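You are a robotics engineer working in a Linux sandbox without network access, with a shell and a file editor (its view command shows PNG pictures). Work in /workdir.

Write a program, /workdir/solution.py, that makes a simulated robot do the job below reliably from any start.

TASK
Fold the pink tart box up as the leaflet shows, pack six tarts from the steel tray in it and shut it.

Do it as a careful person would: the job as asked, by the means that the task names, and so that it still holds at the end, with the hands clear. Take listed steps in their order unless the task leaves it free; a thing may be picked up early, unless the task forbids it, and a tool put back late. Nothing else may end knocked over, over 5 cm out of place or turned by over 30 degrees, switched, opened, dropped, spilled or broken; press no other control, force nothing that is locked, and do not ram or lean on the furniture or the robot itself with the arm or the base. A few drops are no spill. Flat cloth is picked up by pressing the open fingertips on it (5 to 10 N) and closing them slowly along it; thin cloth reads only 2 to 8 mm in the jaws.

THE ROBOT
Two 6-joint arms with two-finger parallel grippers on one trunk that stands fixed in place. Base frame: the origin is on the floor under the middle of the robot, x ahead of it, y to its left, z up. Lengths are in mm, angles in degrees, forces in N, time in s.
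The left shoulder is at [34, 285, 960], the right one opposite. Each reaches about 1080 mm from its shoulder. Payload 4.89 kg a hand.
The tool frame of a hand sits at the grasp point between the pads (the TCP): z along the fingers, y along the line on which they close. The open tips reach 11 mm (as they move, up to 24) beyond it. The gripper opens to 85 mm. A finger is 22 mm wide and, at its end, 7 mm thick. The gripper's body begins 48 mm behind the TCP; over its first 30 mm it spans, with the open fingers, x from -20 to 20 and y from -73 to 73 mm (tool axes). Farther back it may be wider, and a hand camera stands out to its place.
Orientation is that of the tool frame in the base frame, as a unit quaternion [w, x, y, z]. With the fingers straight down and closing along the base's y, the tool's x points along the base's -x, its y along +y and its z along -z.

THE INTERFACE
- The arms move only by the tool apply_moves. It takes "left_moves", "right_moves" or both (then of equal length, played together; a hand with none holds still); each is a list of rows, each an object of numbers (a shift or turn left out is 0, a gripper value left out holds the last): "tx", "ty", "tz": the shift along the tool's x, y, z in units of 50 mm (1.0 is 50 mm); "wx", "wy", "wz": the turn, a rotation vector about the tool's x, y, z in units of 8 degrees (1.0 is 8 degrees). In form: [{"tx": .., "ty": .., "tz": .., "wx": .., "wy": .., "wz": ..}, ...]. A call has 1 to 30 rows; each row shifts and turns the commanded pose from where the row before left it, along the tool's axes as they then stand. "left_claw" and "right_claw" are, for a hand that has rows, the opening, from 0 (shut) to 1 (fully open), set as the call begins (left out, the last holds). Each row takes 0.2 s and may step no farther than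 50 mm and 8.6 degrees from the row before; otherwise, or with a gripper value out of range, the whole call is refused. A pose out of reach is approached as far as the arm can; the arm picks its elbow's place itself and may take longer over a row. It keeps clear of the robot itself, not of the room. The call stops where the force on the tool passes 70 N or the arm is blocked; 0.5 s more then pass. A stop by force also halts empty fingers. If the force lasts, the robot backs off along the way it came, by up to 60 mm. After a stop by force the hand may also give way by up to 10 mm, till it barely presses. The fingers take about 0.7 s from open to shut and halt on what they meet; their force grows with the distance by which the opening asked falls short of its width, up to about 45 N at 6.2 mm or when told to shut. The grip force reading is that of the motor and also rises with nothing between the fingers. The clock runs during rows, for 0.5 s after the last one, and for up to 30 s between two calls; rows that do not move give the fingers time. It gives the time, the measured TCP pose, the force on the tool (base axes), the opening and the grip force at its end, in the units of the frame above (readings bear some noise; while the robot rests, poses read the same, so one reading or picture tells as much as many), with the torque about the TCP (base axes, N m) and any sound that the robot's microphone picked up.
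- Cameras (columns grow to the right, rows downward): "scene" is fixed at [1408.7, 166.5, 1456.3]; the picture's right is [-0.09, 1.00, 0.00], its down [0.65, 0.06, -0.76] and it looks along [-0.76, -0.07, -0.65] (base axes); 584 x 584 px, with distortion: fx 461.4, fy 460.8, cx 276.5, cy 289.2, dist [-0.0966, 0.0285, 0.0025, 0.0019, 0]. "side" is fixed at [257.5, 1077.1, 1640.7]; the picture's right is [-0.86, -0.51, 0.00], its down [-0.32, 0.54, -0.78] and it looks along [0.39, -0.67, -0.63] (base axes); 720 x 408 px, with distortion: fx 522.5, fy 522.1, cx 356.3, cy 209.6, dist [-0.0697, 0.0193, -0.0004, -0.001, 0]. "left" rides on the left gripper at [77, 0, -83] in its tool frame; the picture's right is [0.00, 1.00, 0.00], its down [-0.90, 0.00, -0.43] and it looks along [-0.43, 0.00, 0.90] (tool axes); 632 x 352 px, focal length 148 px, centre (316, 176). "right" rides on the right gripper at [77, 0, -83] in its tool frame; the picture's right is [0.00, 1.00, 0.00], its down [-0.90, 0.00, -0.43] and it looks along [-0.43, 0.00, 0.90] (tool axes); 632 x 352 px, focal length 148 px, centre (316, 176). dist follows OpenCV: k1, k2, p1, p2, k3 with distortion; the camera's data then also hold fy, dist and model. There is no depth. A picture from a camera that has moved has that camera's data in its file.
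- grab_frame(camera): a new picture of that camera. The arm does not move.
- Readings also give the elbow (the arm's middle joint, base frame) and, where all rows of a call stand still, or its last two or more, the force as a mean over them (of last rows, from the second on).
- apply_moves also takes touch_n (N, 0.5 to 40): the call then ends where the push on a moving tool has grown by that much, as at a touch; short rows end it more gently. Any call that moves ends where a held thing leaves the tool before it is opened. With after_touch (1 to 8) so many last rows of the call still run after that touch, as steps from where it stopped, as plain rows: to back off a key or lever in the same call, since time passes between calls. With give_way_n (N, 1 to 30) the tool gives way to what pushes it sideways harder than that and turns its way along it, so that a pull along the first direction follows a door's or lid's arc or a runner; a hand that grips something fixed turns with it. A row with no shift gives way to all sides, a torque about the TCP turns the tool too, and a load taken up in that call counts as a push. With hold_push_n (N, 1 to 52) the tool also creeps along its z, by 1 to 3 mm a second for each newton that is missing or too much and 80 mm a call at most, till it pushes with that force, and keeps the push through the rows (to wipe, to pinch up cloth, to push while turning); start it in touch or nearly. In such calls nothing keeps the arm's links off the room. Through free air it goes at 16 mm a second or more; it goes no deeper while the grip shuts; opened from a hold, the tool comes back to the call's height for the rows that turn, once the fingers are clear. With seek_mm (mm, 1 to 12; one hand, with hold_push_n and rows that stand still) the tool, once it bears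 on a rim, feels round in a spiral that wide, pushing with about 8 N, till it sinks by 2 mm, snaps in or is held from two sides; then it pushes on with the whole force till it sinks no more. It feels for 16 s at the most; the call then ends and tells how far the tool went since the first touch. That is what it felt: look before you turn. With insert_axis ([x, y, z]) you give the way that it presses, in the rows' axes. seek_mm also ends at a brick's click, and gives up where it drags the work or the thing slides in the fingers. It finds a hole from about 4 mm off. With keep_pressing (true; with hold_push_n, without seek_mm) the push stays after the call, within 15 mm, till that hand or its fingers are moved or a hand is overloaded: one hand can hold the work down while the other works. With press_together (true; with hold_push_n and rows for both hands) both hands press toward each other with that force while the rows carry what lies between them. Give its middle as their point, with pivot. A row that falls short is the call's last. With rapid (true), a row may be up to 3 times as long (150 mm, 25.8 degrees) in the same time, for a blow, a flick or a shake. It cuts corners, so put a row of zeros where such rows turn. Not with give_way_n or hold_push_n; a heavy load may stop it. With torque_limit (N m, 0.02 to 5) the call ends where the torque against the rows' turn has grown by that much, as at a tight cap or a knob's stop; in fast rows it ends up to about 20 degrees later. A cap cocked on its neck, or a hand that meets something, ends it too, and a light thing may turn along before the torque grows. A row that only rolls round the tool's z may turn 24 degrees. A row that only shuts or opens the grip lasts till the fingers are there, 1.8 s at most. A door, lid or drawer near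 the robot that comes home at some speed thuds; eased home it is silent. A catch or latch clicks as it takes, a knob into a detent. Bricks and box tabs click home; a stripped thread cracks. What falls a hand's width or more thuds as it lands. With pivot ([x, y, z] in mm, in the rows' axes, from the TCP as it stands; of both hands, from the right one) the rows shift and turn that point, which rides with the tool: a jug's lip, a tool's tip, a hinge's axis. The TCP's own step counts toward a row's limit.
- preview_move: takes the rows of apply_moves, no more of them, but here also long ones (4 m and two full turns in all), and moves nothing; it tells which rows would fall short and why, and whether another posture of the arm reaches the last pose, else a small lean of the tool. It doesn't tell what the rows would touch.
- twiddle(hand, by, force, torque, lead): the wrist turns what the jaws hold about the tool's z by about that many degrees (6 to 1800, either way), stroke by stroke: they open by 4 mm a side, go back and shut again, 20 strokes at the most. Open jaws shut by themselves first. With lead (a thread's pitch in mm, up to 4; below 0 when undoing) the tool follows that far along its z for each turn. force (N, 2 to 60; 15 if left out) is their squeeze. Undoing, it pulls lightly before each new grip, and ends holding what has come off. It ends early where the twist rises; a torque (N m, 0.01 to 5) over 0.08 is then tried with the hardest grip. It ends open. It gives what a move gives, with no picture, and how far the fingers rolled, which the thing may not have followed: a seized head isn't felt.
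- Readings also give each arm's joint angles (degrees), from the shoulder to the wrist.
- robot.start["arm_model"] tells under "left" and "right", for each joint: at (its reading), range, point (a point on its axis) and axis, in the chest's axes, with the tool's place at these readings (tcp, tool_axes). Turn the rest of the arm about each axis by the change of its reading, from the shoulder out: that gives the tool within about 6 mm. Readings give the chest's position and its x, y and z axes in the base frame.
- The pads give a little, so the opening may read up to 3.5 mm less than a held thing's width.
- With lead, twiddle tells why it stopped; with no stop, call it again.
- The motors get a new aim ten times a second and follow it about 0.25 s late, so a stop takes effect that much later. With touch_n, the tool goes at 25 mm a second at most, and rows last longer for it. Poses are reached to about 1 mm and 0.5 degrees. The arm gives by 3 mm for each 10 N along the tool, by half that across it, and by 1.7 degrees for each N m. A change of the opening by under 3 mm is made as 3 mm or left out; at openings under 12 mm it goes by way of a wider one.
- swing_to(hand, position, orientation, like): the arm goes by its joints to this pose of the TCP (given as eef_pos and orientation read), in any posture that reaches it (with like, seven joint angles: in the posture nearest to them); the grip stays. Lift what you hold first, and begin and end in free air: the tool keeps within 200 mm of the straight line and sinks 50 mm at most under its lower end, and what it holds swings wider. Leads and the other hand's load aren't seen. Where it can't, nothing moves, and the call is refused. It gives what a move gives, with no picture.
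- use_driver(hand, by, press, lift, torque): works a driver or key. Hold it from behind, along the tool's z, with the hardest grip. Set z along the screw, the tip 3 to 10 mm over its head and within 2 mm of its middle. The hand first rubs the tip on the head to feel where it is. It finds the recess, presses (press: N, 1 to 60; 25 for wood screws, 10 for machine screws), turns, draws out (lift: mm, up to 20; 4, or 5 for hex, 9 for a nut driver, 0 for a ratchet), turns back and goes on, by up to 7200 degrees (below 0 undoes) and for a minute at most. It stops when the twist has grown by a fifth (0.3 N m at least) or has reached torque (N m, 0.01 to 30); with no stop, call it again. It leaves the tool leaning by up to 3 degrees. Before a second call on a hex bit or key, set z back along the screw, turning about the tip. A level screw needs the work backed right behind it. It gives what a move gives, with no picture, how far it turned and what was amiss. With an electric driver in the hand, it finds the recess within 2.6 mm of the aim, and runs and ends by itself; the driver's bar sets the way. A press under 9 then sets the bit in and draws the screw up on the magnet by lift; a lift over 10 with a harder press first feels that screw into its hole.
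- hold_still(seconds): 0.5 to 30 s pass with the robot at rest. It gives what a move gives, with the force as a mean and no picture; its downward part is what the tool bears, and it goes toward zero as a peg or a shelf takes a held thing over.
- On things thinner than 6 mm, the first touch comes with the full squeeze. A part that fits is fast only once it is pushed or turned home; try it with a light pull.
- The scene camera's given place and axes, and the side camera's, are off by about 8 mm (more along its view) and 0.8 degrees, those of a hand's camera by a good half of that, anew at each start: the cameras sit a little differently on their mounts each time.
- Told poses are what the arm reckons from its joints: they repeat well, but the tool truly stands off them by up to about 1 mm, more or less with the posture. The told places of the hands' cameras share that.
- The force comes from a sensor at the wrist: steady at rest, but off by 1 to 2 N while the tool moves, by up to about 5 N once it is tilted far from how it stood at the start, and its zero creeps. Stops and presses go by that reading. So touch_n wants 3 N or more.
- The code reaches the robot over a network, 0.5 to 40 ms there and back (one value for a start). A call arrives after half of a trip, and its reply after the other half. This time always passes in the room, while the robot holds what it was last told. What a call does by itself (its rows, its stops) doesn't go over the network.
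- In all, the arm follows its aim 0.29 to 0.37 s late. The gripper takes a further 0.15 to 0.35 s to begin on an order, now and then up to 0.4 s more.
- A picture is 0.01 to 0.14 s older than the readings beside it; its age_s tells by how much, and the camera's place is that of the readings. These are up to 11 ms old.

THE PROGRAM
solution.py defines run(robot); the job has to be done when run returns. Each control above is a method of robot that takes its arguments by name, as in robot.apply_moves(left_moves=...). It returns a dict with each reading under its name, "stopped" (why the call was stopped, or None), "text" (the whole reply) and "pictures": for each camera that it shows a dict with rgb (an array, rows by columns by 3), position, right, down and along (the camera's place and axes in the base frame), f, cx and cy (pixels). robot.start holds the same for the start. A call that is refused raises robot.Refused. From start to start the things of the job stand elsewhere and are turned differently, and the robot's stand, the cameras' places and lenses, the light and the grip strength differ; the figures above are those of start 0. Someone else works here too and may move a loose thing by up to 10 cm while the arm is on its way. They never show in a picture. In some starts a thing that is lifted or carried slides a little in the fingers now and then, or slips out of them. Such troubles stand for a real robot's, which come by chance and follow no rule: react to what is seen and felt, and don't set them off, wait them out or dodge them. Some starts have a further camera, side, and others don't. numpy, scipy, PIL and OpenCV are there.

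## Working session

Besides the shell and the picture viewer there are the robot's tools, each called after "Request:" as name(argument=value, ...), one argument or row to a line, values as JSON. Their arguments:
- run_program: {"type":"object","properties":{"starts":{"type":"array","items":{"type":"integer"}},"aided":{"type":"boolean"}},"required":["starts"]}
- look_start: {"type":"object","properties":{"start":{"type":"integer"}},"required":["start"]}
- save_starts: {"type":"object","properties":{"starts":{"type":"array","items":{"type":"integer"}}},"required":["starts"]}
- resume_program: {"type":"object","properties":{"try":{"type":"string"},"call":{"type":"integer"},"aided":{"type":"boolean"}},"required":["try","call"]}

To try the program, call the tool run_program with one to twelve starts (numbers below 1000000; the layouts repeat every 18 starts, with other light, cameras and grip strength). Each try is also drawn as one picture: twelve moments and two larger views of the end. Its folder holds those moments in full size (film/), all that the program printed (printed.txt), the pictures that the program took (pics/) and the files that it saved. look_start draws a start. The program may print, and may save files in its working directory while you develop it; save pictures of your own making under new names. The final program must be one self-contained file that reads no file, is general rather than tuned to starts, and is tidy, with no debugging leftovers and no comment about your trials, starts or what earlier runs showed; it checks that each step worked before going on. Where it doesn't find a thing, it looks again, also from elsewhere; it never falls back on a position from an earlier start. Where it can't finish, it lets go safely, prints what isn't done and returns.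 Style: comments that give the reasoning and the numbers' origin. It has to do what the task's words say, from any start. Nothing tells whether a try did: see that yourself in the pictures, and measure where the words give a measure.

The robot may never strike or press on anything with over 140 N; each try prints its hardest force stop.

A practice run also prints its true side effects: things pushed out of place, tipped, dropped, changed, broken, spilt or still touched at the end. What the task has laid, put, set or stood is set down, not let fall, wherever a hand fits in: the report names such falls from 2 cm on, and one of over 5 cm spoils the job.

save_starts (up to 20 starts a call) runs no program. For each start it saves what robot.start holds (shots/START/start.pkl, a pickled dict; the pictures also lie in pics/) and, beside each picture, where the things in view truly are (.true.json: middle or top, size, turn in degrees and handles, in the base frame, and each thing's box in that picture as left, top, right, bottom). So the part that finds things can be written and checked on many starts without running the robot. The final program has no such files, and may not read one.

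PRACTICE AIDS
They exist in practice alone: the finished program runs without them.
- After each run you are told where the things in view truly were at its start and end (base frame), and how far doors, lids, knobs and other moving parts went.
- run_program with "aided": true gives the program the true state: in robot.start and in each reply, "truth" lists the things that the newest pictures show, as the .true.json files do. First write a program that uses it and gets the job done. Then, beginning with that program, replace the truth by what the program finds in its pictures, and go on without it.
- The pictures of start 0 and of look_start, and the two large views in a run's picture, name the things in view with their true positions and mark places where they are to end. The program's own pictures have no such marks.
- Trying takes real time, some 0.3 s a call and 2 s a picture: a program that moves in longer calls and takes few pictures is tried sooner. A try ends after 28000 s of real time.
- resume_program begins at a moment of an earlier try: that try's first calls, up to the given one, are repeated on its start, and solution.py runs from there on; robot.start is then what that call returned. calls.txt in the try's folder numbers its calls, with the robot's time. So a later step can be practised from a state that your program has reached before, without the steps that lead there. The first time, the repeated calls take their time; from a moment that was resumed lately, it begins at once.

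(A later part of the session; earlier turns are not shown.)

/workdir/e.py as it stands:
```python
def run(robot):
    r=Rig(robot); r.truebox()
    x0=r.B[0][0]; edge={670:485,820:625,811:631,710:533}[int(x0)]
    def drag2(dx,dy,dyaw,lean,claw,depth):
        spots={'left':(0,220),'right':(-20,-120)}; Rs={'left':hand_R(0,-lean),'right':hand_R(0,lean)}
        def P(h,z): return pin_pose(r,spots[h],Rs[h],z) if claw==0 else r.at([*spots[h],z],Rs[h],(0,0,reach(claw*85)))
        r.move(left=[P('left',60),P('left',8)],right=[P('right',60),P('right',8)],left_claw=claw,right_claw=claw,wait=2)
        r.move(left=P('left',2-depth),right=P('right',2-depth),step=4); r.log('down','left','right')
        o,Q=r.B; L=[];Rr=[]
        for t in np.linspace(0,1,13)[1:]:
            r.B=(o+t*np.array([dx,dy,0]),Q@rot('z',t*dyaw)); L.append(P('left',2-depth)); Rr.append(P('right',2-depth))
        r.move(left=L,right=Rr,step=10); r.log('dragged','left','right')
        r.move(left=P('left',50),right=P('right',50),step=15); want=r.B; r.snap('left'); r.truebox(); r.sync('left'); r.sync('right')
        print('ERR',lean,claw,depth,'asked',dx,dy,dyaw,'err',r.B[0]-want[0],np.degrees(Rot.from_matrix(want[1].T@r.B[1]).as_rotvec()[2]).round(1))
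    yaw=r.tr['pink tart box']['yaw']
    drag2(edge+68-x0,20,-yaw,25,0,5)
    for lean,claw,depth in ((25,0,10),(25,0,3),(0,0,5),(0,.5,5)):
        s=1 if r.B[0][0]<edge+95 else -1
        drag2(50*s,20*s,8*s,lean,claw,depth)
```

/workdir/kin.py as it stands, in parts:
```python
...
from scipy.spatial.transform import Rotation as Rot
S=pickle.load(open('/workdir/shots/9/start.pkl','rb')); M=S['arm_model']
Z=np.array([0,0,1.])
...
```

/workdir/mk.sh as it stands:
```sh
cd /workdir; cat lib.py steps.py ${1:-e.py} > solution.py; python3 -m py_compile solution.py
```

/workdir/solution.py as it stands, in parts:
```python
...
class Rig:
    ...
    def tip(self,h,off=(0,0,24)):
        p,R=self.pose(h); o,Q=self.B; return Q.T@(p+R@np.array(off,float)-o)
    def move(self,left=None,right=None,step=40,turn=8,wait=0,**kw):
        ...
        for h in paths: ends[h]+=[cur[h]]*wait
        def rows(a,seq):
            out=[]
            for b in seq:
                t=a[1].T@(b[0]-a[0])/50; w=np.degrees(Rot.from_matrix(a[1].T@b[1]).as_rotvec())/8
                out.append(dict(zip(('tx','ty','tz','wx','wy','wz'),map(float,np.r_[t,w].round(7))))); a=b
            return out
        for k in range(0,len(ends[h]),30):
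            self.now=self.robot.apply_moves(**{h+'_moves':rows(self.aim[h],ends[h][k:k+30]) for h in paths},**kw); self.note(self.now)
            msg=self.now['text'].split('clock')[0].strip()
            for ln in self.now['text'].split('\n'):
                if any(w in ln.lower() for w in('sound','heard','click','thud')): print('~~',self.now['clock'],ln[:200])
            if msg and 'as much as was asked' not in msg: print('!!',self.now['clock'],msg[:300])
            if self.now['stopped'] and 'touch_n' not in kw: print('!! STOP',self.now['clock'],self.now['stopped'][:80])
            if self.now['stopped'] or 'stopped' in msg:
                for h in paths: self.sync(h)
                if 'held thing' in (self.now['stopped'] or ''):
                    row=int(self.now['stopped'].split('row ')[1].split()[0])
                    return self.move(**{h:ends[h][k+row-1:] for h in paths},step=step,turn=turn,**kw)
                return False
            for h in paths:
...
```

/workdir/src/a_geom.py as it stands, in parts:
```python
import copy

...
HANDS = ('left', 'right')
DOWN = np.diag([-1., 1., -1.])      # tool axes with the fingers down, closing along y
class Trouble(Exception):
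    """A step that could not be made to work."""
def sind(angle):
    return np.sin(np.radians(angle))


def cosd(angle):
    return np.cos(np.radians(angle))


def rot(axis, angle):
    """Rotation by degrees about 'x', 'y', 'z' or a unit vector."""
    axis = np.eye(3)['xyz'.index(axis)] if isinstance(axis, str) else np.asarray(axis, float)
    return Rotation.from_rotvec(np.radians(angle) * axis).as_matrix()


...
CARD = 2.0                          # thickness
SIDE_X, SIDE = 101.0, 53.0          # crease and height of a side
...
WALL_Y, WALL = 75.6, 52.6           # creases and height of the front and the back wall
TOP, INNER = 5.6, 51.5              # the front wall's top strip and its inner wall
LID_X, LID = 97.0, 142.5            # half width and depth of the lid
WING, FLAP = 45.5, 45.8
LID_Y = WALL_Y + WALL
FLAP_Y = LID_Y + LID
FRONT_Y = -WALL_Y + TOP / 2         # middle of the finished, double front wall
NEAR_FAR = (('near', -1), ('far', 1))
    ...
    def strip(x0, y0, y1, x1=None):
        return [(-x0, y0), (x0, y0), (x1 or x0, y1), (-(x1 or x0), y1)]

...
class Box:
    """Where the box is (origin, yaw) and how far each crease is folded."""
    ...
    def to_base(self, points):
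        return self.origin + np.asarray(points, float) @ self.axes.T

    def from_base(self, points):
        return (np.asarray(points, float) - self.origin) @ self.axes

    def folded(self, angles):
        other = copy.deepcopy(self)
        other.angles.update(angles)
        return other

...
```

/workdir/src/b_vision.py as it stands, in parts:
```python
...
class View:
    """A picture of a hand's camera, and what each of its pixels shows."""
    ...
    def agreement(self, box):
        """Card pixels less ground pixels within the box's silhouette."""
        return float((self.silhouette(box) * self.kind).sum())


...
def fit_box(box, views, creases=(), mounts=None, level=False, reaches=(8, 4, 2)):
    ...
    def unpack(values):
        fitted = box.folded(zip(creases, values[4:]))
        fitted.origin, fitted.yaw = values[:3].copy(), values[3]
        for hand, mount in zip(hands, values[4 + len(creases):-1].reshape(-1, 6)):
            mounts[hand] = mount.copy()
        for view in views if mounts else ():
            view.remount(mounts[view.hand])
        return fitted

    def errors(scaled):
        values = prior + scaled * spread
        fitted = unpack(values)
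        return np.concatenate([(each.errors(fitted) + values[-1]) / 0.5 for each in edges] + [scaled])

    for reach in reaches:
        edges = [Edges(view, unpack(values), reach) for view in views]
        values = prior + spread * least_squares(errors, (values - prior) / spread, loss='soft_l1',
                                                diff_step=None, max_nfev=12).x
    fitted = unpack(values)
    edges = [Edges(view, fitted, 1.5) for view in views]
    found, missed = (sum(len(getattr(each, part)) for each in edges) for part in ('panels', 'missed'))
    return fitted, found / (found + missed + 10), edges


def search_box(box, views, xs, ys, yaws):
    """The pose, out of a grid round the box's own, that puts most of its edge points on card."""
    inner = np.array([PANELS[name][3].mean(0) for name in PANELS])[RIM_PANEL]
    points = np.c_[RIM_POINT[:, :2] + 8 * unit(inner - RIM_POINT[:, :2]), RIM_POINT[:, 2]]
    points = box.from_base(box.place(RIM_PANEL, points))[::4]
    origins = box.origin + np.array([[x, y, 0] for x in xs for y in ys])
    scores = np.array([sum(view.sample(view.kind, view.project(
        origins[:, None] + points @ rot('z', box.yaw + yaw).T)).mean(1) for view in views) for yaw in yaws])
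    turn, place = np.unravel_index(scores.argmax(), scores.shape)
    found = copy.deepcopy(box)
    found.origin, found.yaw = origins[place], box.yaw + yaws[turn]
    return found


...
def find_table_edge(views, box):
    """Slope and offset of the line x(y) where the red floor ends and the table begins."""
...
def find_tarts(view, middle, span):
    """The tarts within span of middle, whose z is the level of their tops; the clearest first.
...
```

```bash
cd /workdir && sed -i 's/^import copy$/import copy\nimport re/' src/a_geom.py && cat > src/c_arms.py <<'E'


# ---------------------------------------------------------------------------------- moving

OPEN = 85.0                         # the jaws' full opening
STIFFNESS = 2.6                     # N per mm that the tool stays behind its commanded pose


def tilted(yaw=0, lean=0, pull=0):
    """Tool axes: fingers down, turned by yaw, their tips then swung to +y (lean) and +x (pull)."""
    return rot('y', -pull) @ rot('x', lean) @ rot('z', yaw) @ DOWN


def fingertip(width=0, x=0, y=0):
    """A point level with the fingertips, in tool axes; they reach less far as the jaws open."""
    return np.array([x, y, np.interp(width, [21, 42, 64, OPEN], [24, 22.2, 17.7, 11])])


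def lowest_corner(axes):
    """The corner or edge of the shut fingertips, 22 by 14 mm, that comes down first."""
    return fingertip(0, *(np.round(-axes[2, :2], 3) and None or 0))


class Arms:
    """Takes the hands through poses, each a pair of TCP and tool axes in the base frame."""

    def __init__(self, robot):
        self.robot, self.now, self.aim, self.clicks = robot, robot.start, {}, 0
        self.sync(*HANDS)

    def pose(self, hand):
        w, *xyz = self.now[f'{hand}_orientation']
        return np.array(self.now[f'{hand}_eef_pos'], float), Rotation.from_quat([*xyz, w]).as_matrix()

    def force(self, hand):
        return np.array(self.now[f'{hand}_contact_force'], float)

    def width(self, hand):
        return self.now[f'{hand}_gripper_width']

    def sync(self, *hands):
        """Rows go on from the commanded pose: in free air or after a stop, that is the measured one."""
        self.aim.update({hand: self.pose(hand) for hand in hands})

    def call(self, control, **arguments):
        self.now = getattr(self.robot, control)(**arguments)
        self.clicks += sum(line.count('click') for line in self.now['text'].splitlines() if 'heard' in line)

    def divide(self, paths, step):
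        """The paths, of equal length, cut into steps that a row may take."""
        poses = {hand: [self.aim[hand]] for hand in paths}
        for k in range(max(map(len, paths.values()))):
            legs = {}
            for hand, path in paths.items():
                (start, axes), (end, end_axes) = poses[hand][-1], path[min(k, len(path) - 1)]
                legs[hand] = start, axes, end - start, Rotation.from_matrix(axes.T @ end_axes).as_rotvec()
            count = int(max(max(np.linalg.norm(shift) / step, np.degrees(np.linalg.norm(turn)) / 8)
                            for *_, shift, turn in legs.values()) - 1e-6) + 1
            for hand, (start, axes, shift, turn) in legs.items():
                poses[hand] += [(start + shift * t, axes @ Rotation.from_rotvec(turn * t).as_matrix())
                                for t in np.arange(1, count + 1) / count]
        return poses

    @staticmethod
    def row(start, end):
        shift = start[1].T @ (end[0] - start[0]) / 50
        turn = Rotation.from_matrix(start[1].T @ end[1]).as_rotvec(degrees=True) / 8
        return dict(zip(('tx', 'ty', 'tz', 'wx', 'wy', 'wz'), np.r_[shift, turn].round(7).tolist()))

    def move(self, paths, step=40, claws=None, rest=0, **options):
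        """Move the hands along their paths together, and rest for some rows. False after a touch."""
        options.update({f'{hand}_claw': width / OPEN for hand, width in (claws or {}).items()})
        poses = self.divide(paths, step)
        poses = {hand: path + path[-1:] * rest for hand, path in poses.items()}
        for first in range(0, len(next(iter(poses.values()))) - 1, 30):
            part = {hand: path[first:first + 31] for hand, path in poses.items()}
            self.call('apply_moves', **options, **{
                f'{hand}_moves': list(map(self.row, path, path[1:])) for hand, path in part.items()})
            stop = self.now['stopped']
            if not stop:
                self.aim.update({hand: path[-1] for hand, path in part.items()})
                continue
            self.sync(*paths)
            if 'held thing' in stop:
                # Card that snaps over and soft pastry set this stop off too; the steps check by eye.
                row = first + int(re.search(r'row (\d+)', stop)[1])
                return self.move({hand: path[row:] for hand, path in poses.items()}, step, **options)
            if 'touch_n' in options:
                return False
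            raise Trouble(f'an arm was {stop}')
        return True

    def go(self, hand, *path, claw=None, **options):
        return self.move({hand: path}, claws={} if claw is None else {hand: claw}, **options)

    def shifted(self, hand, shift):
        place, axes = self.aim[hand]
        return place + shift, axes

    def push(self, hand, direction, force, *path, **options):
        """Push along direction with a steady force, standing still or along a path."""
        axis = self.aim[hand][1].T @ direction
        self.go(hand, *path or [self.aim[hand]], hold_push_n=force, insert_axis=axis.tolist(), **options)
        self.sync(hand)
        self.aim[hand] = self.shifted(hand, -direction * (self.force(hand) @ direction) / STIFFNESS)

    def travel(self, goals, over, claws=None):
        """Go through free air, up to the height over, across and down, and check the arrival."""
        self.sync(*goals)
        paths = {hand: [(np.r_[place[:2], max(place[2], over)], axes) for place, axes in (self.aim[hand], goal)]
                 + [goal] for hand, goal in goals.items()}
        self.move(paths, claws=claws, rest=1)
        self.sync(*goals)
        for hand, (place, _) in goals.items():
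            if np.linalg.norm(self.aim[hand][0] - place) > 6:
                raise Trouble(f'the {hand} hand cannot get to {place.round()}')

    def rise(self, *hands, by=60):
        """Ease off whatever the hands press on, straight up."""
        self.move({hand: [self.shifted(hand, [0, 0, by])] for hand in hands}, step=15)
        self.sync(*hands)
E
python3 - <<'E'
p='/workdir/src/c_arms.py'; s=open(p).read()
s=s.replace("    return fingertip(0, *(np.round(-axes[2, :2], 3) and None or 0))\n","    return fingertip(0, *-np.sign(axes[2, :2].round(3)) * (11, 7))\n")
open(p,'w').write(s)
E
cat > src/d_job.py <<'E'


# ---------------------------------------------------------------------------------- the job

UP = np.array([0., 0., 1.])
TABLE = 740.0                       # a table's usual height: a first guess for pictures to refine
OVERHANG_X = -68.0                  # where the table's edge runs under the box while it is folded
SCOOP_X = OVERHANG_X - 25           # a hand, 40 mm wide, passes the table's edge here
TART, TART_TOP = 24.0, 16.5         # a tart's radius, and the level of its jam above its foot
TRAY_FLOOR, TRAY_RIM = 4.0, 65.0    # the tray reaches this far from a tart's middle at most
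SIDES = ('near side', 'far side')
EARS = tuple(f'{name} {end} ear' for end in ('back', 'front') for name, _ in NEAR_FAR)
LID_FLAPS = ('near wing', 'far wing', 'flap')
# Places in the box, 54 mm or more apart, which lets the fingers in on a diagonal. Those come
# first that leave most room for a hand that leans back to reach far.
SLOTS = ((57, 33), (1, 33), (57, -21), (1, -21), (-55, 33), (-55, -21))


class Crease:
    """Poses for folding a panel: d runs from its crease to the side it folds to, z upward."""

    def __init__(self, job, point, heading, length):
        self.job, self.point, self.turn, self.length = job, np.r_[point, 0.], rot('z', heading), length

    @property
    def inward(self):
        return self.job.box.axes @ self.turn[:, 0]

    def at(self, d, z, axes, offset, along=0):
        return self.job.at(self.point + self.turn @ [d, along, z], axes, offset)

    @staticmethod
    def face(angle, distance):
        """d and z of a point on the panel's outer face."""
        return (-distance * cosd(angle) - sind(angle) * CARD / 2,
                distance * sind(angle) + (1 - cosd(angle)) * CARD / 2)


class Job:
    def __init__(self, robot):
        self.robot, self.arms = robot, Arms(robot)
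        self.mounts = {hand: np.zeros(6) for hand in HANDS}
        self.box = Box([750, 100, TABLE], 0)
        self.edge = None                # the table's edge, as slope and offset of x(y)
        self.tarts = []                 # where tarts were seen outside the box
        self.pins = set()               # the hands that are holding the box down
        self.locked = False             # whether the front wall is finished

    # ------------------------------------------------------------------ poses and looks

    def at(self, point, axes, offset=fingertip()):
        """The pose that puts a point of the tool on a point of the box frame."""
        return self.box.to_base(point - axes @ offset), self.box.axes @ axes

    def over(self, spot, z, axes):
        """The pose with the shut fingers' lowest corner z above a spot."""
        return self.at([*spot, z], axes, lowest_corner(axes))

    def travel(self, claws=None, **goals):
        # 115 mm keeps the tips well above the walls.
        self.arms.travel(goals, self.box.origin[2] + 115, claws)

    def view(self, hand):
        self.arms.call('grab_frame', camera=hand)
        return View(hand, self.arms.now['pictures'][hand], self.mounts[hand])

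    def view_from(self, hand, x, y, z, *angles):
        self.travel({hand: OPEN}, **{hand: self.at([x, y, z], tilted(*angles), np.zeros(3))})
        return self.view(hand)

    def measure(self, views, creases=()):
        """Fit the box to the views, searching the named creases over their whole range.

        If it isn't where it was, someone has moved it: search round there. Returns how far it moved.
        """
        before = self.box
        bent = {name for name, angle in before.angles.items() if angle and 'ear' not in name}
        if self.locked:
            bent -= {'wall top', 'inner wall'}
        for search in (False, True):
            box = before
            if search:
                box = search_box(box, views, *[np.arange(-150, 151, 10)] * 2, np.arange(-40, 41, 5))
                box = fit_box(box, views)[0]
            for name in creases:
                # An ear turned well in can't be told from the card behind it: ties go to the far end.
                box = max((box.folded({name: angle}) for angle in range(60 if 'ear' in name else 126, -50, -6)),
                          key=lambda box: sum(view.agreement(box) for view in views))
            box, share, _ = fit_box(box, views, sorted(bent | set(creases)))
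            if share > 0.7:
                self.box = box
                return np.linalg.norm(box.origin - before.origin) + 3 * abs(box.yaw - before.yaw)
        raise Trouble('the box is not to be seen')

    def inspect(self, hand, y, creases=()):
        """Look at the box from above its middle line, where both sides stand out against the ground."""
        return self.measure([self.view_from(hand, 0, y, 135, -90 if hand == 'left' else 90)], creases)

    def require(self, creases, low, high=130):
        for name in creases:
            if not low <= self.box.angles[name] <= high:
                raise Trouble(f'the {name} stands at {self.box.angles[name]:.0f} degrees')

    # ------------------------------------------------------------------ holding the box

    def pin(self, hand, spot, force=40):
        """Hold the card down with the shut fingers, which lean away from the other hand."""
        axes = tilted(0, 45 if hand == 'right' else -45)
        self.travel({hand: 0}, **{hand: self.over(spot, 62, axes)})
        if not self.arms.go(hand, self.over(spot, 7, axes), touch_n=8):
            raise Trouble('something is in the way of the finger')
        self.pins.add(hand)
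        self.arms.push(hand, -UP, force, rest=3, keep_pressing=True)

    def unpin(self):
        if self.pins:
            self.arms.rise(*self.pins)
            self.pins.clear()

    def pin_and_look(self, hand, spot, force=40):
        """Pin the box, and only then, when nobody can move it any more, take its exact place."""
        self.pin(hand, spot, force)
        other = 'left' if hand == 'right' else 'right'
        if self.inspect(other, spot[1] + (80 if other == 'left' else -80)) > 15:
            raise Trouble('the box has been moved')

    def drag(self, origin, yaw):
        """Slide the blank with a finger on each end; they slip by a tenth, so they go that much further."""
        spots = {'left': ((0, 215), tilted(0, -25, 20)), 'right': ((-15, -100), tilted(0, 25, 20))}

        def poses(z):
            return {hand: [self.over(spot, z, axes)] for hand, (spot, axes) in spots.items()}

        self.travel(dict.fromkeys(HANDS, 0), **{hand: path[0] for hand, path in poses(25).items()})
        if self.arms.move(poses(-12), step=5, touch_n=5):
            raise Trouble('the table is not where it seemed to be')
        level = min(self.box.from_base(place + axes @ lowest_corner(spots[hand][1]))[2]
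                    for hand, (place, axes) in self.arms.aim.items())
        start, paths = self.box, {hand: [] for hand in HANDS}
        for share in np.linspace(0, 1.1, 12):
            self.box = start.moved(start.origin + share * (origin - start.origin),
                                   start.yaw + share * (yaw - start.yaw))
            for hand, path in poses(level - 6).items():     # 6 mm deeper than the touch: about 15 N
                paths[hand] += path
        self.box = start.moved(origin, yaw)
        self.arms.move(paths, step=8)
        self.arms.rise(*HANDS, by=40)

    def place_at_edge(self, inside, outline, y):
        """A place square to the table's edge, from y on to the left, where outline clears the tray."""
        slope, offset = self.edge
        box = self.box.moved([offset + slope * y + inside, y, self.box.origin[2]], -np.degrees(np.arctan(slope)))
        gaps = [np.linalg.norm(np.maximum(abs(box.from_base(tart)[:2]) - corner, 0))
                for tart in self.tarts for corner in outline]
        if min(gaps, default=np.inf) < TRAY_RIM + 15 and y < 400:
            return self.place_at_edge(inside, outline, y + 10)
        return box.origin, box.yaw

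    def bring_to_edge(self, tolerance=4):
        """Lay the blank along the table's edge, overhanging, where both arms reach all of it."""
        origin, yaw = self.place_at_edge(-OVERHANG_X, [(154, 133), (100, 188)], 130)
        for _ in range(6):
            off = origin - self.box.origin
            if max(abs(off[0]), abs(off[1]) / 5, abs(yaw - self.box.yaw) * 4) < tolerance:
                return
            self.drag(np.r_[origin[:2], self.box.origin[2]], yaw)
            self.travel(right=self.at([-30, -260, 170], tilted()))
            self.measure([self.view_from('left', 30, 60, 200)])
        raise Trouble("the blank does not slide to the table's edge")

    # ------------------------------------------------------------------ getting ready

    def find_things(self):
        """Find the blank, the table's edge and the tarts, at first in the pictures of the start."""
        views = [View(hand, self.robot.start['pictures'][hand], self.mounts[hand]) for hand in HANDS]
        for lookout in ([600, 150, 330], [600, 350, 280], [650, 0, 280], None):
            found = search_box(self.box, views, np.arange(-300, 301, 16), np.arange(-400, 401, 16),
                               np.arange(-60, 61, 6))
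            found, share, _ = fit_box(found, views, level=True)
            if share > 0.6:
                break
            if lookout is None:
                raise Trouble('the blank is not to be seen')
            self.travel({'left': OPEN}, left=(lookout + TABLE * UP, DOWN))
            views = [self.view('left')]
        self.box = found
        self.edge = find_table_edge(views, found)
        self.survey_tarts()

    def survey_tarts(self):
        """Look over the table to the right of the box, from other places too if tarts are missing."""
        self.tarts = []
        for ahead, aside, yaw in ((130, -340, 0), (170, -400, 50), (100, -300, -50)):
            y = self.box.origin[1] + aside
            place = np.array([np.polyval(self.edge, y) + ahead, y, self.box.origin[2] + 210])
            self.travel({'right': OPEN}, right=(place, tilted(yaw)))
            middle = np.r_[place[0] + 60, y, self.box.origin[2] + TRAY_FLOOR + TART_TOP]
            for tart in find_tarts(self.view('right'), middle, 320):
                if all(np.linalg.norm(tart - other) > 40 for other in self.tarts):
                    self.tarts.append(tart)
            if len(self.tarts) >= len(SLOTS):
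                return

    def calibrate(self):
        """Correct both cameras' mounts on the blank; the leaning views tell tilt from shift."""
        self.travel(right=self.at([-30, -280, 200], tilted()))
        views = [self.view_from('left', *pose) for pose in (
            (20, 0, 170, 70), (20, 60, 190), (0, 120, 170, -70), (20, 60, 130, 0, -35))]
        self.travel(left=self.at([0, 300, 200], tilted()))
        views += [self.view_from('right', *pose) for pose in (
            (0, -40, 170, -70), (0, -30, 190), (-20, -60, 170, 70), (20, 0, 130, 0, 35))]
        mounts = {hand: np.zeros(6) for hand in HANDS}
        self.measure(views[:2])
        box, share, _ = fit_box(self.box, views, mounts=mounts, level=True, reaches=(12, 6, 3, 2))
        if share < 0.8:
            raise Trouble('the views of the blank do not agree')
        self.box, self.mounts, self.edge = box, mounts, find_table_edge(views, box)
        self.travel(right=self.at([-30, -260, 170], tilted()))

    def get_ready(self):
        self.bring_to_edge(tolerance=25)
        self.calibrate()

    # ------------------------------------------------------------------ folding

    def lift_edge(self, crease, axes, front):
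        """Lift a panel off the table by friction on its cut edge.

        Both fingertips stand on the table, one pushing at the edge with 14 N. The hand rolls to
        raise that finger and with it the edge, then swivels so that the edge passes to the other
        finger, well above its tip; that one carries it up along its arc.
        """
        arms, length, inward = self.arms, crease.length, crease.inward
        first = fingertip(30, front, -2 * front)        # outer corner of the first finger

        def pose(d, z, roll, swivel, along=22):
            turn = crease.turn @ rot('x', roll) @ rot('z', swivel) @ crease.turn.T
            return crease.at(d, z, turn @ axes, first, along)

        self.travel({'left': 30}, left=pose(-length - 6, 20, 0, -3))
        arms.go('left', pose(-length - 6, 5, 0, -3))
        arms.go('left', pose(-length - 6, -5, 0, -3), step=2, touch_n=3)
        arms.go('left', arms.shifted('left', 5 * inward - 0.5 * UP), step=6)
        arms.push('left', inward, 14, rest=1, keep_pressing=True)
        place, turned = arms.aim['left']
        d, along, z = (self.box.from_base(place + turned @ first) - crease.point) @ crease.turn
        span = 44                                       # from corner to corner of the two fingers
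        path = [pose(d, z + span * sind(roll) + 0.15 * roll, roll, -3, along) for roll in (1, 2, 3.5, 5, 7)]
        z += span * sind(7) + 1
        path += [pose(d - max(0, span * sind(swivel)), z, 7, swivel, along) for swivel in (-1, 1, 3)]
        d -= span * sind(3)
        path += [pose(d + length * (cosd(7) - cosd(angle)), z + length * (sind(angle) - sind(7)), 7, 3, along)
                 for angle in (9, 12, 15, 18, 22, 26, 30, 34, 38)]
        arms.push('left', inward, 14, *path)

    def fold_panel(self, name, crease, peak, hold=2):
        """Fold a panel with the left hand's finger edges: card keeps a good half of its fold."""
        # The camera stays on the robot's side, so on the far side it goes ahead of the fingers.
        far = crease.turn[0, 0] < -0.5
        axes, front = (DOWN, 11) if far else (crease.turn @ DOWN, -11)
        length, angle = crease.length, self.box.angles[name]

        def pose(d, z):
            return crease.at(d, z, axes, fingertip(30, front))

        if angle < 15:
            self.lift_edge(crease, axes, front)
            path = []
        else:
            self.travel({'left': 30}, left=pose(-length - 8, 20))
            path = [pose(-length - 8, 4)] + [
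                pose(3 - length * cosd(step), max(4, length * sind(step) - 12)) for step in range(15, 50, 8)]
        reach = length - 9
        arc = [pose(*crease.face(step, reach)) for step in (90, 110, 130, 145, 158) if step < peak]
        path += [pose(-0.62 * length, 0.61 * length), pose(-0.38 * length, 0.72 * length), *arc]
        path += [pose(reach, 7.5), pose(reach, 1)] if peak == 180 else [pose(*crease.face(peak, reach))]
        self.arms.go('left', *path, step=13, rest=hold)
        self.arms.go('left', *arc[::-1], pose(-12, length + 2), pose(-12, 100), step=22)

    def fold_until(self, name, crease, peak, least, y):
        """Fold a panel, and again, holding it longer, if it springs back too far."""
        for hold in (2, 25, 60):
            if self.box.angles[name] >= least:
                return
            self.fold_panel(name, crease, peak, hold)
            self.inspect('left', y, [name])
        self.require([name], least)

    def fold_sides(self):
        """Picture 2. Sides that stay under 84 degrees would trap the inner wall later."""
        self.bring_to_edge()
        self.pin_and_look('right', (0, -50))
        for name, sx in NEAR_FAR:
            self.fold_until(f'{name} side', Crease(self, (sx * SIDE_X, 30), 90 + 90 * sx, SIDE), 180, 84, 30)

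    def fold_ear(self, sx, sy):
        """Turn an ear in with one finger and pinch it against its side, which the other one backs.

        The fingers stay upright and low, or the side would give instead of the ear's crease.
        """
        def pose(x, y, z=16):
            return self.at([sx * x, sy * y, z], tilted(-90))

        go = self.arms.go
        self.travel({'left': 0}, left=pose(152, 88, 70))
        go('left', pose(152, 88), pose(140, 102), pose(124, 114), pose(108, 117), step=25)
        go('left', *[pose(105, 117)] * 3, pose(100, 100), pose(96, 84), pose(86, 60), pose(84, 46), claw=44, step=9)
        go('left', pose(91, 44), claw=26, rest=1)
        go('left', pose(97, 44), claw=13, rest=2)
        go('left', pose(97, 44, 40), pose(97, 44, 100), step=25)

    def fold_ears(self):
        """Picture 3. The holding finger moves out of the way of the front ears."""
        for end, sy, spot in (('back', 1, (0, -50)), ('front', -1, (0, -112))):
            names = {f'{name} {end} ear': sx for name, sx in NEAR_FAR[::-sy]}
            if end == 'front' or not self.pins:
                self.unpin()
                self.pin_and_look('right', spot, 35)
            for name, sx in names.items():
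                if self.box.angles[name] < 25:
                    self.fold_ear(sx, sy)
            self.inspect('left', 35 if sy > 0 else -10, [*SIDES, *names])
            self.require(names, 25)
        self.unpin()

    def scoop(self, hand, crease, top):
        """Slip a leaning finger under a panel's overhanging end; its path up to the angle top.

        The panel's edge rides on the finger, which follows the edge's arc so that nothing has to
        slide, until the two lie flat on each other at 45 degrees. Then the tip pushes on the face.
        """
        side = 1 if hand == 'right' else -1
        axes, offset, length = tilted(0, 45 * side), fingertip(0, 0, 7 * side), crease.length

        def pose(d, z):
            return crease.at(d, z, axes, offset, -side * (SCOOP_X - crease.point[0]))

        self.travel({hand: 0}, **{hand: pose(-length - 45, 25)})
        if not self.arms.go(hand, pose(-length - 45, -11), pose(-length - 10, -11), touch_n=8):
            raise Trouble("the finger does not pass the table's edge")
        return [pose(*np.add(crease.face(angle, length), (10.6, -10.6))) for angle in range(0, 45, 9)] + [
            pose(*crease.face(angle, length - 15)) for angle in (*range(45, top, 10), top)]

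    def crease_wall_top(self):
        """Break the two creases of the wall's top while the table backs them: the ears don't."""
        self.bring_to_edge()
        self.travel(right=self.at([0, -230, 130], tilted(0, 45)))
        self.pin_and_look('left', (0, -84))
        crease = Crease(self, (0, -LID_Y), 90, TOP + INNER)

        def pose(angle):
            return crease.at(*crease.face(angle, 40), tilted(0, 45), fingertip(0, 0, 7), 15)

        # The finger moves to the middle, clear of the ear, before it goes over.
        self.arms.go('right', *self.scoop('right', crease, 55), *map(pose, (55, 75, 95, 115, 130, 140)),
                     step=12, rest=2)
        self.arms.go('right', *map(pose, (120, 100, 80, 60)), self.at([-15, -200, 40], tilted(0, 45)), step=20)
        self.inspect('right', -150, ['wall top'])
        self.require(['wall top'], 50)
        self.unpin()

    def roll_front_wall(self):
        """Pictures 4 to 6: raise the front wall, roll the inner wall over the ears, lock it."""
        arms = self.arms
        self.pin_and_look('left', (0, 40))

        def outer(y, z, lean, width):
            """The inner face of the finger that stays outside the box, at its tip."""
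            return self.at([0, y, z], tilted(0, lean), fingertip(width, 0, -width / 2))

        def astride(z):
            return self.at([0, FRONT_Y, z], tilted())

        arms.go('right', *self.scoop('right', Crease(self, (0, -WALL_Y), 90, WALL + 2), 65),
                outer(-97, 35, 62, 0), outer(-84, 42, 62, 0), step=10)
        # One finger holds the wall while the other opens over the inner wall and bears it down.
        arms.go('right', outer(-88, 36, 62, 22), claw=22, rest=1)
        arms.go('right', outer(-81, 42, 62, 44), claw=44, rest=2)
        rolled = arms.go('right', *(outer(-78, z, lean, 44) for z, lean in (
            (43, 50), (43, 35), (43, 20), (42, 8), (39, 0))), step=10, touch_n=12)
        if not (rolled and arms.go('right', outer(-78, 37, 0, 32), outer(-78, 7, 0, 32), claw=32, step=5, touch_n=15)):
            raise Trouble('the inner wall has caught on something')
        # A low pinch drives the tabs over the floor into their slots.
        arms.go('right', outer(-78, 7, 0, 24), claw=24, rest=2)
        arms.go('right', astride(7), claw=16, step=5, rest=3)
        arms.go('right', astride(7), claw=0, rest=5)
        pinched = arms.width('right')
        arms.go('right', *[astride(7)] * 4, astride(70), claw=30, step=20)
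        if not 5 < pinched < 10.5:
            raise Trouble(f'the front wall is {pinched} mm thick')
        arms.go('right', astride(58), claw=0, rest=3)
        arms.push('right', -UP, 12, rest=3)
        arms.rise('right')
        self.box.angles.update({'front wall': 90, 'wall top': 90, 'inner wall': 90})
        self.box.angles.update({name: 90 for name in EARS[2:]})
        self.inspect('right', -60, ['front wall'])
        self.require(['front wall'], 80)
        self.locked = True
        self.unpin()

    def crease_lid(self):
        """The folds of picture 8, made while the table backs the lid.

        The wings must pass inside the sides. The flap must stay short of square: its spring
        against the front wall is what keeps the lid down.
        """
        self.travel(left=self.at([0, 300, 135], tilted(-90)))
        self.pin_and_look('right', (0, 147))
        for name, sx in NEAR_FAR:
            self.fold_until(f'{name} wing', Crease(self, (sx * LID_X, 225), 90 + 90 * sx, WING), 180, 85, 230)
        self.fold_until('flap', Crease(self, (0, FLAP_Y), -90, FLAP), 135, 58, 230)
        self.unpin()

    def lean_for(self, point, axes):
        """How far the right hand has to lean back about its closing line to reach a point."""
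        shoulder = np.array(self.robot.start['arm_model']['right']['point'][0][:2])
        for lean in range(30):
            # The wrist lies 266 mm behind the tips and reaches 921 mm from the shoulder's axis.
            if np.linalg.norm((point - 266 * (axes @ rot('y', lean))[:, 2])[:2] - shoulder) < 908:
                break
        return lean

    def raise_lid(self):
        """Picture 7: stand the back wall and the lid up; then set the box wholly on the table."""
        arms, lean = self.arms, self.lean_for(self.box.to_base([0, FRONT_Y, 0]), self.box.axes @ DOWN)

        def astride(z):
            return self.at([-20, FRONT_Y, z], DOWN @ rot('y', lean))

        self.travel({'right': 26}, right=astride(65), left=self.at([SCOOP_X, 320, 100], tilted(0, -45)))
        if not arms.go('right', astride(25), touch_n=6):
            raise Trouble('the fingers do not get astride the front wall')
        arms.go('right', astride(25), claw=0, rest=4)
        if not 4 < arms.width('right') < 11:
            raise Trouble('the fingers have missed the front wall')
        path = self.scoop('left', Crease(self, (0, WALL_Y), -90, WALL + LID), 98)
        arms.go('left', *path, step=18, rest=5)
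        arms.go('left', *path[:2:-1], self.at([SCOOP_X, 330, 90], tilted(0, -45)), step=25)
        origin, yaw = self.place_at_edge(SIDE_X + 8, [(SIDE_X, WALL_Y + 10)], 60)
        self.box = self.box.moved(origin, yaw)
        arms.go('right', astride(25), step=10)
        arms.go('right', *[astride(25)] * 3, astride(100), claw=26)

    # ------------------------------------------------------------------ packing

    def carry(self, tart, slot):
        arms = self.arms
        axes = self.box.axes @ tilted(45)
        target = self.box.to_base([*slot, CARD])
        lean = max(self.lean_for(point, axes) for point in (tart, target))
        axes = axes @ rot('y', lean)

        def pose(point, z):
            """The jaws round a tart that stands at point, and z above it."""
            return point + (z + 6 + 11 * sind(lean)) * UP - axes @ fingertip(43, -6 * sind(lean)), axes

        foot = tart - TART_TOP * UP
        self.travel({'right': 59}, right=pose(foot, 45))
        near = find_tarts(self.view('right'), tart, 25)
        if not near:
            raise Trouble('the tart is no longer there')
        foot = min(near, key=lambda other: np.linalg.norm(other - tart)) - TART_TOP * UP
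        arms.go('right', pose(foot, 25))
        if not arms.go('right', pose(foot, 0), touch_n=4):
            raise Trouble('the fingers have met something beside the tart')
        arms.go('right', pose(foot, 0), claw=43, rest=3)
        arms.go('right', pose(foot, 15), pose(foot, 28), step=15)
        self.view('right')
        arms.go('right', pose(foot, 62), pose(target, 64), pose(target, 22), step=30)
        arms.go('right', pose(target, 0.5), step=8)
        arms.go('right', *[pose(target, 0.5)] * 3, pose(target, 27), pose(target, 72), claw=52, step=25)
        self.view('right')

    def pack(self):
        self.measure([self.view_from('right', 0, -90, 135, 90)], ['back wall', 'lid'])
        self.survey_tarts()
        shoulder = np.array(self.robot.start['arm_model']['right']['point'][0][:2])
        for tart, slot in zip(sorted(self.tarts, key=lambda tart: -np.linalg.norm(tart[:2] - shoulder)), SLOTS):
            self.carry(tart, slot)

    def shut(self):
        """Picture 9: the left hand swings the lid over, the right one steadies the box and tucks."""
        arms = self.arms
        self.measure([self.view_from('right', 0, -90, 135, 90)])

        def on_lid(angle, distance=118):
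            """The left fingertip on the lid's outside; the back wall comes home first."""
            wall = np.interp(angle, [0, 60, 100, 150, 180], [0, 60, 88, 89, 90])
            return self.at([0, WALL_Y + WALL * cosd(wall) + distance * cosd(angle) + sind(angle),
                            1 + WALL * sind(wall) + distance * sind(angle) - cosd(angle)],
                           tilted(0, -45), fingertip(0, 0, -7))

        def ahead(y, z):
            return self.at([0, y, z], tilted(0, 40), fingertip(0, 0, 7))

        self.travel(dict.fromkeys(HANDS, 0), left=self.at([0, 310, 70], tilted(0, -45)), right=ahead(-92, 35))
        arms.move({'left': [on_lid(16)], 'right': [ahead(-78, 35)]})
        arms.go('left', *map(on_lid, range(25, 101, 10)), step=15)
        # The finger slides down the lid to leave room for the other hand.
        arms.go('left', *map(on_lid, range(105, 156, 10), (118, 110, 98, 86, 76, 70)), step=10)
        arms.go('right', ahead(-100, 45), ahead(-100, 84), ahead(-80, 86), step=15)
        arms.go('right', ahead(-72, 83), ahead(-65, 79), ahead(-59, 77), step=4)
        arms.move({'left': [on_lid(161, 70), on_lid(166, 70)], 'right': [ahead(-61, 66), ahead(-63, 66)]}, step=4)
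        arms.go('right', ahead(-85, 70), ahead(-120, 100), step=10)
        arms.go('left', on_lid(178, 70), step=3, touch_n=25)
        arms.push('left', -UP, 12, rest=3)
        arms.rise('left', by=110)
        self.box.angles.update({'back wall': 90, 'lid': 90, 'flap': 90})
        self.travel(left=self.at([0, 260, 170], tilted(0, -45)))
        self.measure([self.view_from('right', 0, -90, 135, 90)])


STEPS = ('find_things', 'get_ready', 'fold_sides', 'fold_ears', 'crease_wall_top', 'roll_front_wall',
         'crease_lid', 'raise_lid', 'pack', 'shut')
E
python3 - <<'E'
p='/workdir/src/a_geom.py'; s=open(p).read()
s=s.replace('''    def folded(self, angles):''','''    def moved(self, origin, yaw):
        other = copy.deepcopy(self)
        other.origin, other.yaw = np.array(origin, float), float(yaw)
        return other

    def folded(self, angles):''')
open(p,'w').write(s)
p='/workdir/src/b_vision.py'; s=open(p).read()
s=s.replace('''    found = copy.deepcopy(box)
    found.origin, found.yaw = origins[place], box.yaw + yaws[turn]
    return found''','''    return box.moved(origins[place], box.yaw + yaws[turn])''')
s=s.replace('''        fitted = box.folded(zip(creases, values[4:]))
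        fitted.origin, fitted.yaw = values[:3].copy(), values[3]
''','''        fitted = box.moved(values[:3], values[3])
        fitted.angles.update(zip(creases, values[4:]))
''')
s=s.replace('''loss='soft_l1',
                                                diff_step=None, max_nfev=12).x''','''loss='soft_l1',
                                                max_nfev=12).x''')
open(p,'w').write(s)
E
cat > dev.py <<'E'


# ================================================================= dev wrapper (not in the final file)
import pickle, time, sys, traceback
np.set_printoptions(precision=1, suppress=True, linewidth=200)
TN = {'left side': 'near side', 'right side': 'far side', 'left lid wing': 'near wing', 'right lid wing': 'far wing', 'lid flap': 'flap',
      'left front ear': 'near front ear', 'right front ear': 'far front ear', 'left back ear': 'near back ear', 'right back ear': 'far back ear'}
def short(n): return ''.join(w[0] for w in n.split()) if n not in ('lid', 'flap') else n
class Dev:
    truth = {}; seen = {}; box = None; n = 0; job = None; tarts = []; verbose = False; fresh = {}
_call = Arms.call
def call(self, control, **a):
    _call(self, control, **a); Dev.n += 1; r = self.now
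    Dev.fresh = {}
    if 'truth' in r: Dev.tarts = [t for t in r['truth'] if t['name'] == 'tart']
    for t in r.get('truth', []):
        n = t['name'].replace('pink tart box ', ''); n = TN.get(n, n)
        if 'now' in t: Dev.truth[n] = Dev.fresh[n] = t['now']
        if n == 'pink tart box': Dev.box = t
    msg = r['text'].split('clock')[0].strip()
    heard = [l for l in r['text'].splitlines() if 'heard' in l]
    odd = (control == 'apply_moves' and msg and 'as much as was asked' not in msg) or heard or (r['stopped'] and 'touch_n' not in a)
    if control == 'apply_moves':
        fr = sys._getframe(); names = []
        while fr:
            if isinstance(fr.f_locals.get('self'), Job): names.append(f'{fr.f_code.co_name}:{fr.f_lineno}')
            fr = fr.f_back
        hs = [h for h in HANDS if h + '_moves' in a]; b = Dev.job.box
        ch = {k: round(v) for k, v in Dev.truth.items() if abs(Dev.seen.get(k, 0) - v) > 1.5}; Dev.seen.update(ch)
        line = f"#{Dev.n} {r['clock']} {names[0] if names else ''} " + ' '.join(
            f"{h[0]}{b.from_base(self.pose(h)[0] + 24 * self.pose(h)[1][:, 2]).round()}F{(self.force(h) @ b.axes).round()}w{self.width(h):.0f}" for h in hs).replace('.', '') \
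            + (' STOP' if r['stopped'] else '') + ' ' + ' '.join(f'{short(k)}={v}' for k, v in ch.items())
        open('detail.txt', 'a').write(line + '\n')
        if odd: print('!!', line[:110], '|', msg[:160], *heard, (r['stopped'] or '')[:60] if not msg else '')
Arms.call = call
def P(*a):
    print(*a); print(*a, file=open('detail.txt', 'a'))
_fit = fit_box
def fit_box(*a, **k):
    out = _fit(*a, **k); Dev.share = out[1]; Dev.fitted = out[0]; return out
_measure = Job.measure
def measure(self, views, creases=()):
    t = time.time(); prior = self.box
    pickle.dump((prior, self.mounts, creases, self.locked, dict(Dev.truth), Dev.box), open(f'm{Dev.n:03d}.pkl', 'wb'))
    try: return _measure(self, views, creases)
    finally:
        b = Dev.fitted; s = f"  see#{Dev.n} {self.arms.now['clock']} q{Dev.share:.2f} {time.time() - t:.1f}s"
        if Dev.box: s += f" err{b.origin - [*Dev.box['centre'][:2], 740]} {b.yaw - Dev.box['yaw']:.1f}"
        else: s += f" at{b.origin} {b.yaw:.1f}"
        P(s, *[f"{short(k)}={v:.0f}" + (f"/{Dev.truth[k]:.0f}" + ('' if k in Dev.fresh else '?') if k in Dev.truth else '') for k, v in b.angles.items()
               if k in creases or abs(v - prior.angles[k]) > 3])
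Job.measure = measure
_carry = Job.carry
def carry(self, tart, slot, *a):
    try: return _carry(self, tart, slot, *a)
    finally: P('  carry', tart, slot, [(self.box.from_base(t['centre']).round().astype(int).tolist(), t['tilt']) for t in Dev.tarts if np.linalg.norm(self.box.from_base(t['centre'])[:2] - slot) < 25])
Job.carry = carry
def run(robot):
    job = Dev.job = Job(robot); steps = list(STEPS)
    if RESUME:
        Dev.n, steps, state = pickle.loads(bytes.fromhex(RESUME)); steps = list(STEPS[STEPS.index(steps):])
        aim = state.pop('aim'); job.arms.aim.update({h: aim[h] for h in state['pins']}); robot.start.setdefault('arm_model', state.pop('model')); job.__dict__.update(state)
    for name in steps:
        pickle.dump((Dev.n, name, {**{k: v for k, v in job.__dict__.items() if k not in ('robot', 'arms')}, 'aim': job.arms.aim, 'model': robot.start['arm_model']}), open(f'state_{name}.pkl', 'wb'))
        P(f'== {name} #{Dev.n} t={job.arms.now["clock"]}', job.box.origin, round(job.box.yaw, 1))
        if name == UNTIL: break
        try: getattr(job, name)()
        except Trouble as e:
            P('TROUBLE', e, [f'{f.name}:{f.lineno}' for f in traceback.extract_tb(e.__traceback__)][1:]); break
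    P('end', job.arms.clicks, {short(k): round(v) for k, v in Dev.truth.items()})
E
cat > mk.py <<'E'
#!/usr/bin/env python3
# mk.py [final] | [resume RUN STEP] [until STEP]
import sys,glob,pickle
a=sys.argv[1:]; src=''.join(open(f).read() for f in sorted(glob.glob('/workdir/src/*.py')))
if 'final' not in a:
    res=''; until=a[a.index('until')+1] if 'until' in a else ''
    if 'resume' in a:
        k=a.index('resume'); d=glob.glob(f'/workdir/runs/{a[k+1]}*')[0]; f=glob.glob(f'{d}/**/state_{a[k+2]}.pkl',recursive=True)[0]
        res=open(f,'rb').read(); import pickletools
        print('resume try',d.split('/')[-1],'call',[x[1] for x in pickletools.genops(res) if x[0].name.startswith('BININT')][0]); res=res.hex()
    src+=open('/workdir/dev.py').read()+f'\nRESUME={res!r}\nUNTIL={until!r}\n'
    if 'extra' in a: src+=open('/workdir/e.py').read()
compile(src,'solution.py','exec'); open('/workdir/solution.py','w').write(src)
E
python3 mk.py && python3 -m pyflakes solution.py 2>/dev/null | head
```

```text
(no output)
```

Request:
run_program(
  starts=[5],
  aided=true,
)

```text
start 5: the program crashed; ended at 0 s after 0 calls; force stops 0; side effects: none; picture: runs/040_start5/film.png
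truly, at the start (base frame, mm): pink tart box middle [710.0, 94.0, 741.0], turned -4.0 degrees; tart middle [726.0, -172.0, 754.0], turned -43.0 degrees; pink tart box inside top [710.0, 96.0, 742.0], turned -4.0 degrees; tart middle [807.0, -250.0, 754.0], turned 26.0 degrees; tart middle [649.0, -254.0, 754.0], turned -66.0 degrees; tart middle [804.0, -170.0, 754.0], turned 3.0 degrees; tart middle [647.0, -174.0, 754.0], turned -89.0 degrees; tart middle [728.0, -252.0, 754.0], turned -20.0 degrees; pink tart box left back ear middle [590.0, 204.0, 741.0], turned to 0.0 degrees (shut 90.0, open 0.0); pink tart box left side middle [583.0, 103.0, 741.0], turned to 0.0 degrees (shut 90.0, open 0.0); pink tart box back wall middle [717.0, 196.0, 741.0], turned to -0.0 degrees (shut 90.0, open 0.0); pink tart box left lid wing middle [607.0, 305.0, 741.0], turned to 0.0 degrees (shut 90.0, open 0.0); pink tart box lid middle [724.0, 293.0, 741.0], turned to 0.0 degrees (shut 90.0, open 0.0); pink tart box left front ear middle [576.0, 1.0, 741.0], turned to -0.0 degrees (shut 90.0, open 0.0); pink tart box front wall middle [703.0, -8.0, 741.0], turned to -0.0 degrees (shut 90.0, open 0.0); pink tart box lid flap middle [730.0, 386.0, 741.0], turned to 0.0 degrees (shut 90.0, open 0.0)
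truly, at the end (base frame, mm): pink tart box middle [710.0, 94.0, 741.0], turned -4.0 degrees; tart middle [726.0, -172.0, 754.0], turned -43.0 degrees; pink tart box inside top [710.0, 96.0, 742.0], turned -4.0 degrees; tart middle [807.0, -250.0, 754.0], turned 26.0 degrees; tart middle [649.0, -254.0, 754.0], turned -66.0 degrees; tart middle [804.0, -170.0, 754.0], turned 3.0 degrees; tart middle [647.0, -174.0, 754.0], turned -89.0 degrees; tart middle [728.0, -252.0, 754.0], turned -20.0 degrees; pink tart box left back ear middle [590.0, 204.0, 741.0], turned to 0.0 degrees (shut 90.0, open 0.0); pink tart box left side middle [583.0, 103.0, 741.0], turned to 0.0 degrees (shut 90.0, open 0.0); pink tart box back wall middle [717.0, 196.0, 741.0], turned to -0.0 degrees (shut 90.0, open 0.0); pink tart box left lid wing middle [607.0, 305.0, 741.0], turned to 0.0 degrees (shut 90.0, open 0.0); pink tart box lid middle [724.0, 293.0, 741.0], turned to 0.0 degrees (shut 90.0, open 0.0); pink tart box left front ear middle [576.0, 1.0, 741.0], turned to -0.0 degrees (shut 90.0, open 0.0); pink tart box front wall middle [703.0, -8.0, 741.0], turned to -0.0 degrees (shut 90.0, open 0.0); pink tart box lid flap middle [730.0, 386.0, 741.0], turned to 0.0 degrees (shut 90.0, open 0.0)
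truly, parts that move: pink tart box left back ear turns from 90 (shut) to 0 (open) degrees: 0 at the start, 0 to 0 on the way, 0 at the end; pink tart box left side turns from 90 (shut) to 0 (open) degrees: 0 at the start, 0 to 0 on the way, 0 at the end; pink tart box back wall turns from 90 (shut) to 0 (open) degrees: -0 at the start, -0 to -0 on the way, -0 at the end; pink tart box left lid wing turns from 90 (shut) to 0 (open) degrees: 0 at the start, 0 to 0 on the way, 0 at the end; pink tart box lid turns from 90 (shut) to 0 (open) degrees: 0 at the start, 0 to 0 on the way, 0 at the end; pink tart box left front ear turns from 90 (shut) to 0 (open) degrees: -0 at the start, -0 to -0 on the way, -0 at the end; pink tart box front wall turns from 90 (shut) to 0 (open) degrees: -0 at the start, -0 to -0 on the way, -0 at the end; pink tart box lid flap turns from 90 (shut) to 0 (open) degrees: 0 at the start, 0 to 0 on the way, 0 at the end
Traceback (most recent call last):
  File "solution.py", line 1071, in run
    pickle.dump((Dev.n, name, {**{k: v for k, v in job.__dict__.items() if k not in ('robot', 'arms')}, 'aim': job.arms.aim, 'model': robot.start['arm_model']}), open(f'state_{name}.pkl', 'wb'))
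    ~~~~~~~~~~~^^^^^^^^^^^^^^^^^^^^^^^^^^^^^^^^^^^^^^^^^^^^^^^^^^^^^^^^^^^^^^^^^^^^^^^^^^^^^^^^^^^^^^^^^^^^^^^^^^^^^^^^^^^^^^^^^^^^^^^^^^^^^^^^^^^^^^^^^^^^^^^^^^^^^^^^^^^^^^^^^^^^^^^^^^^^^^^^^^^
_pickle.PicklingError: Can't pickle <class '<run_path>.Box'>: import of module '<run_path>' failed
```

```bash
cd /workdir && python3 - <<'E'
s=open('dev.py').read()
s=s.replace("pickle.dump((prior, self.mounts,","pickle.dump((prior.__dict__, self.mounts,")
s=s.replace("if k not in ('robot', 'arms')}, 'aim'","if k not in ('robot', 'arms', 'box')}, 'box': job.box.__dict__, 'aim'")
s=s.replace("aim = state.pop('aim');","job.box.__dict__.update(state.pop('box')); aim = state.pop('aim');")
open('dev.py','w').write(s)
E
python3 mk.py; wc -l src/*.py
```

```text
  142 src/a_geom.py
  230 src/b_vision.py
  121 src/c_arms.py
  514 src/d_job.py
 1007 total
```

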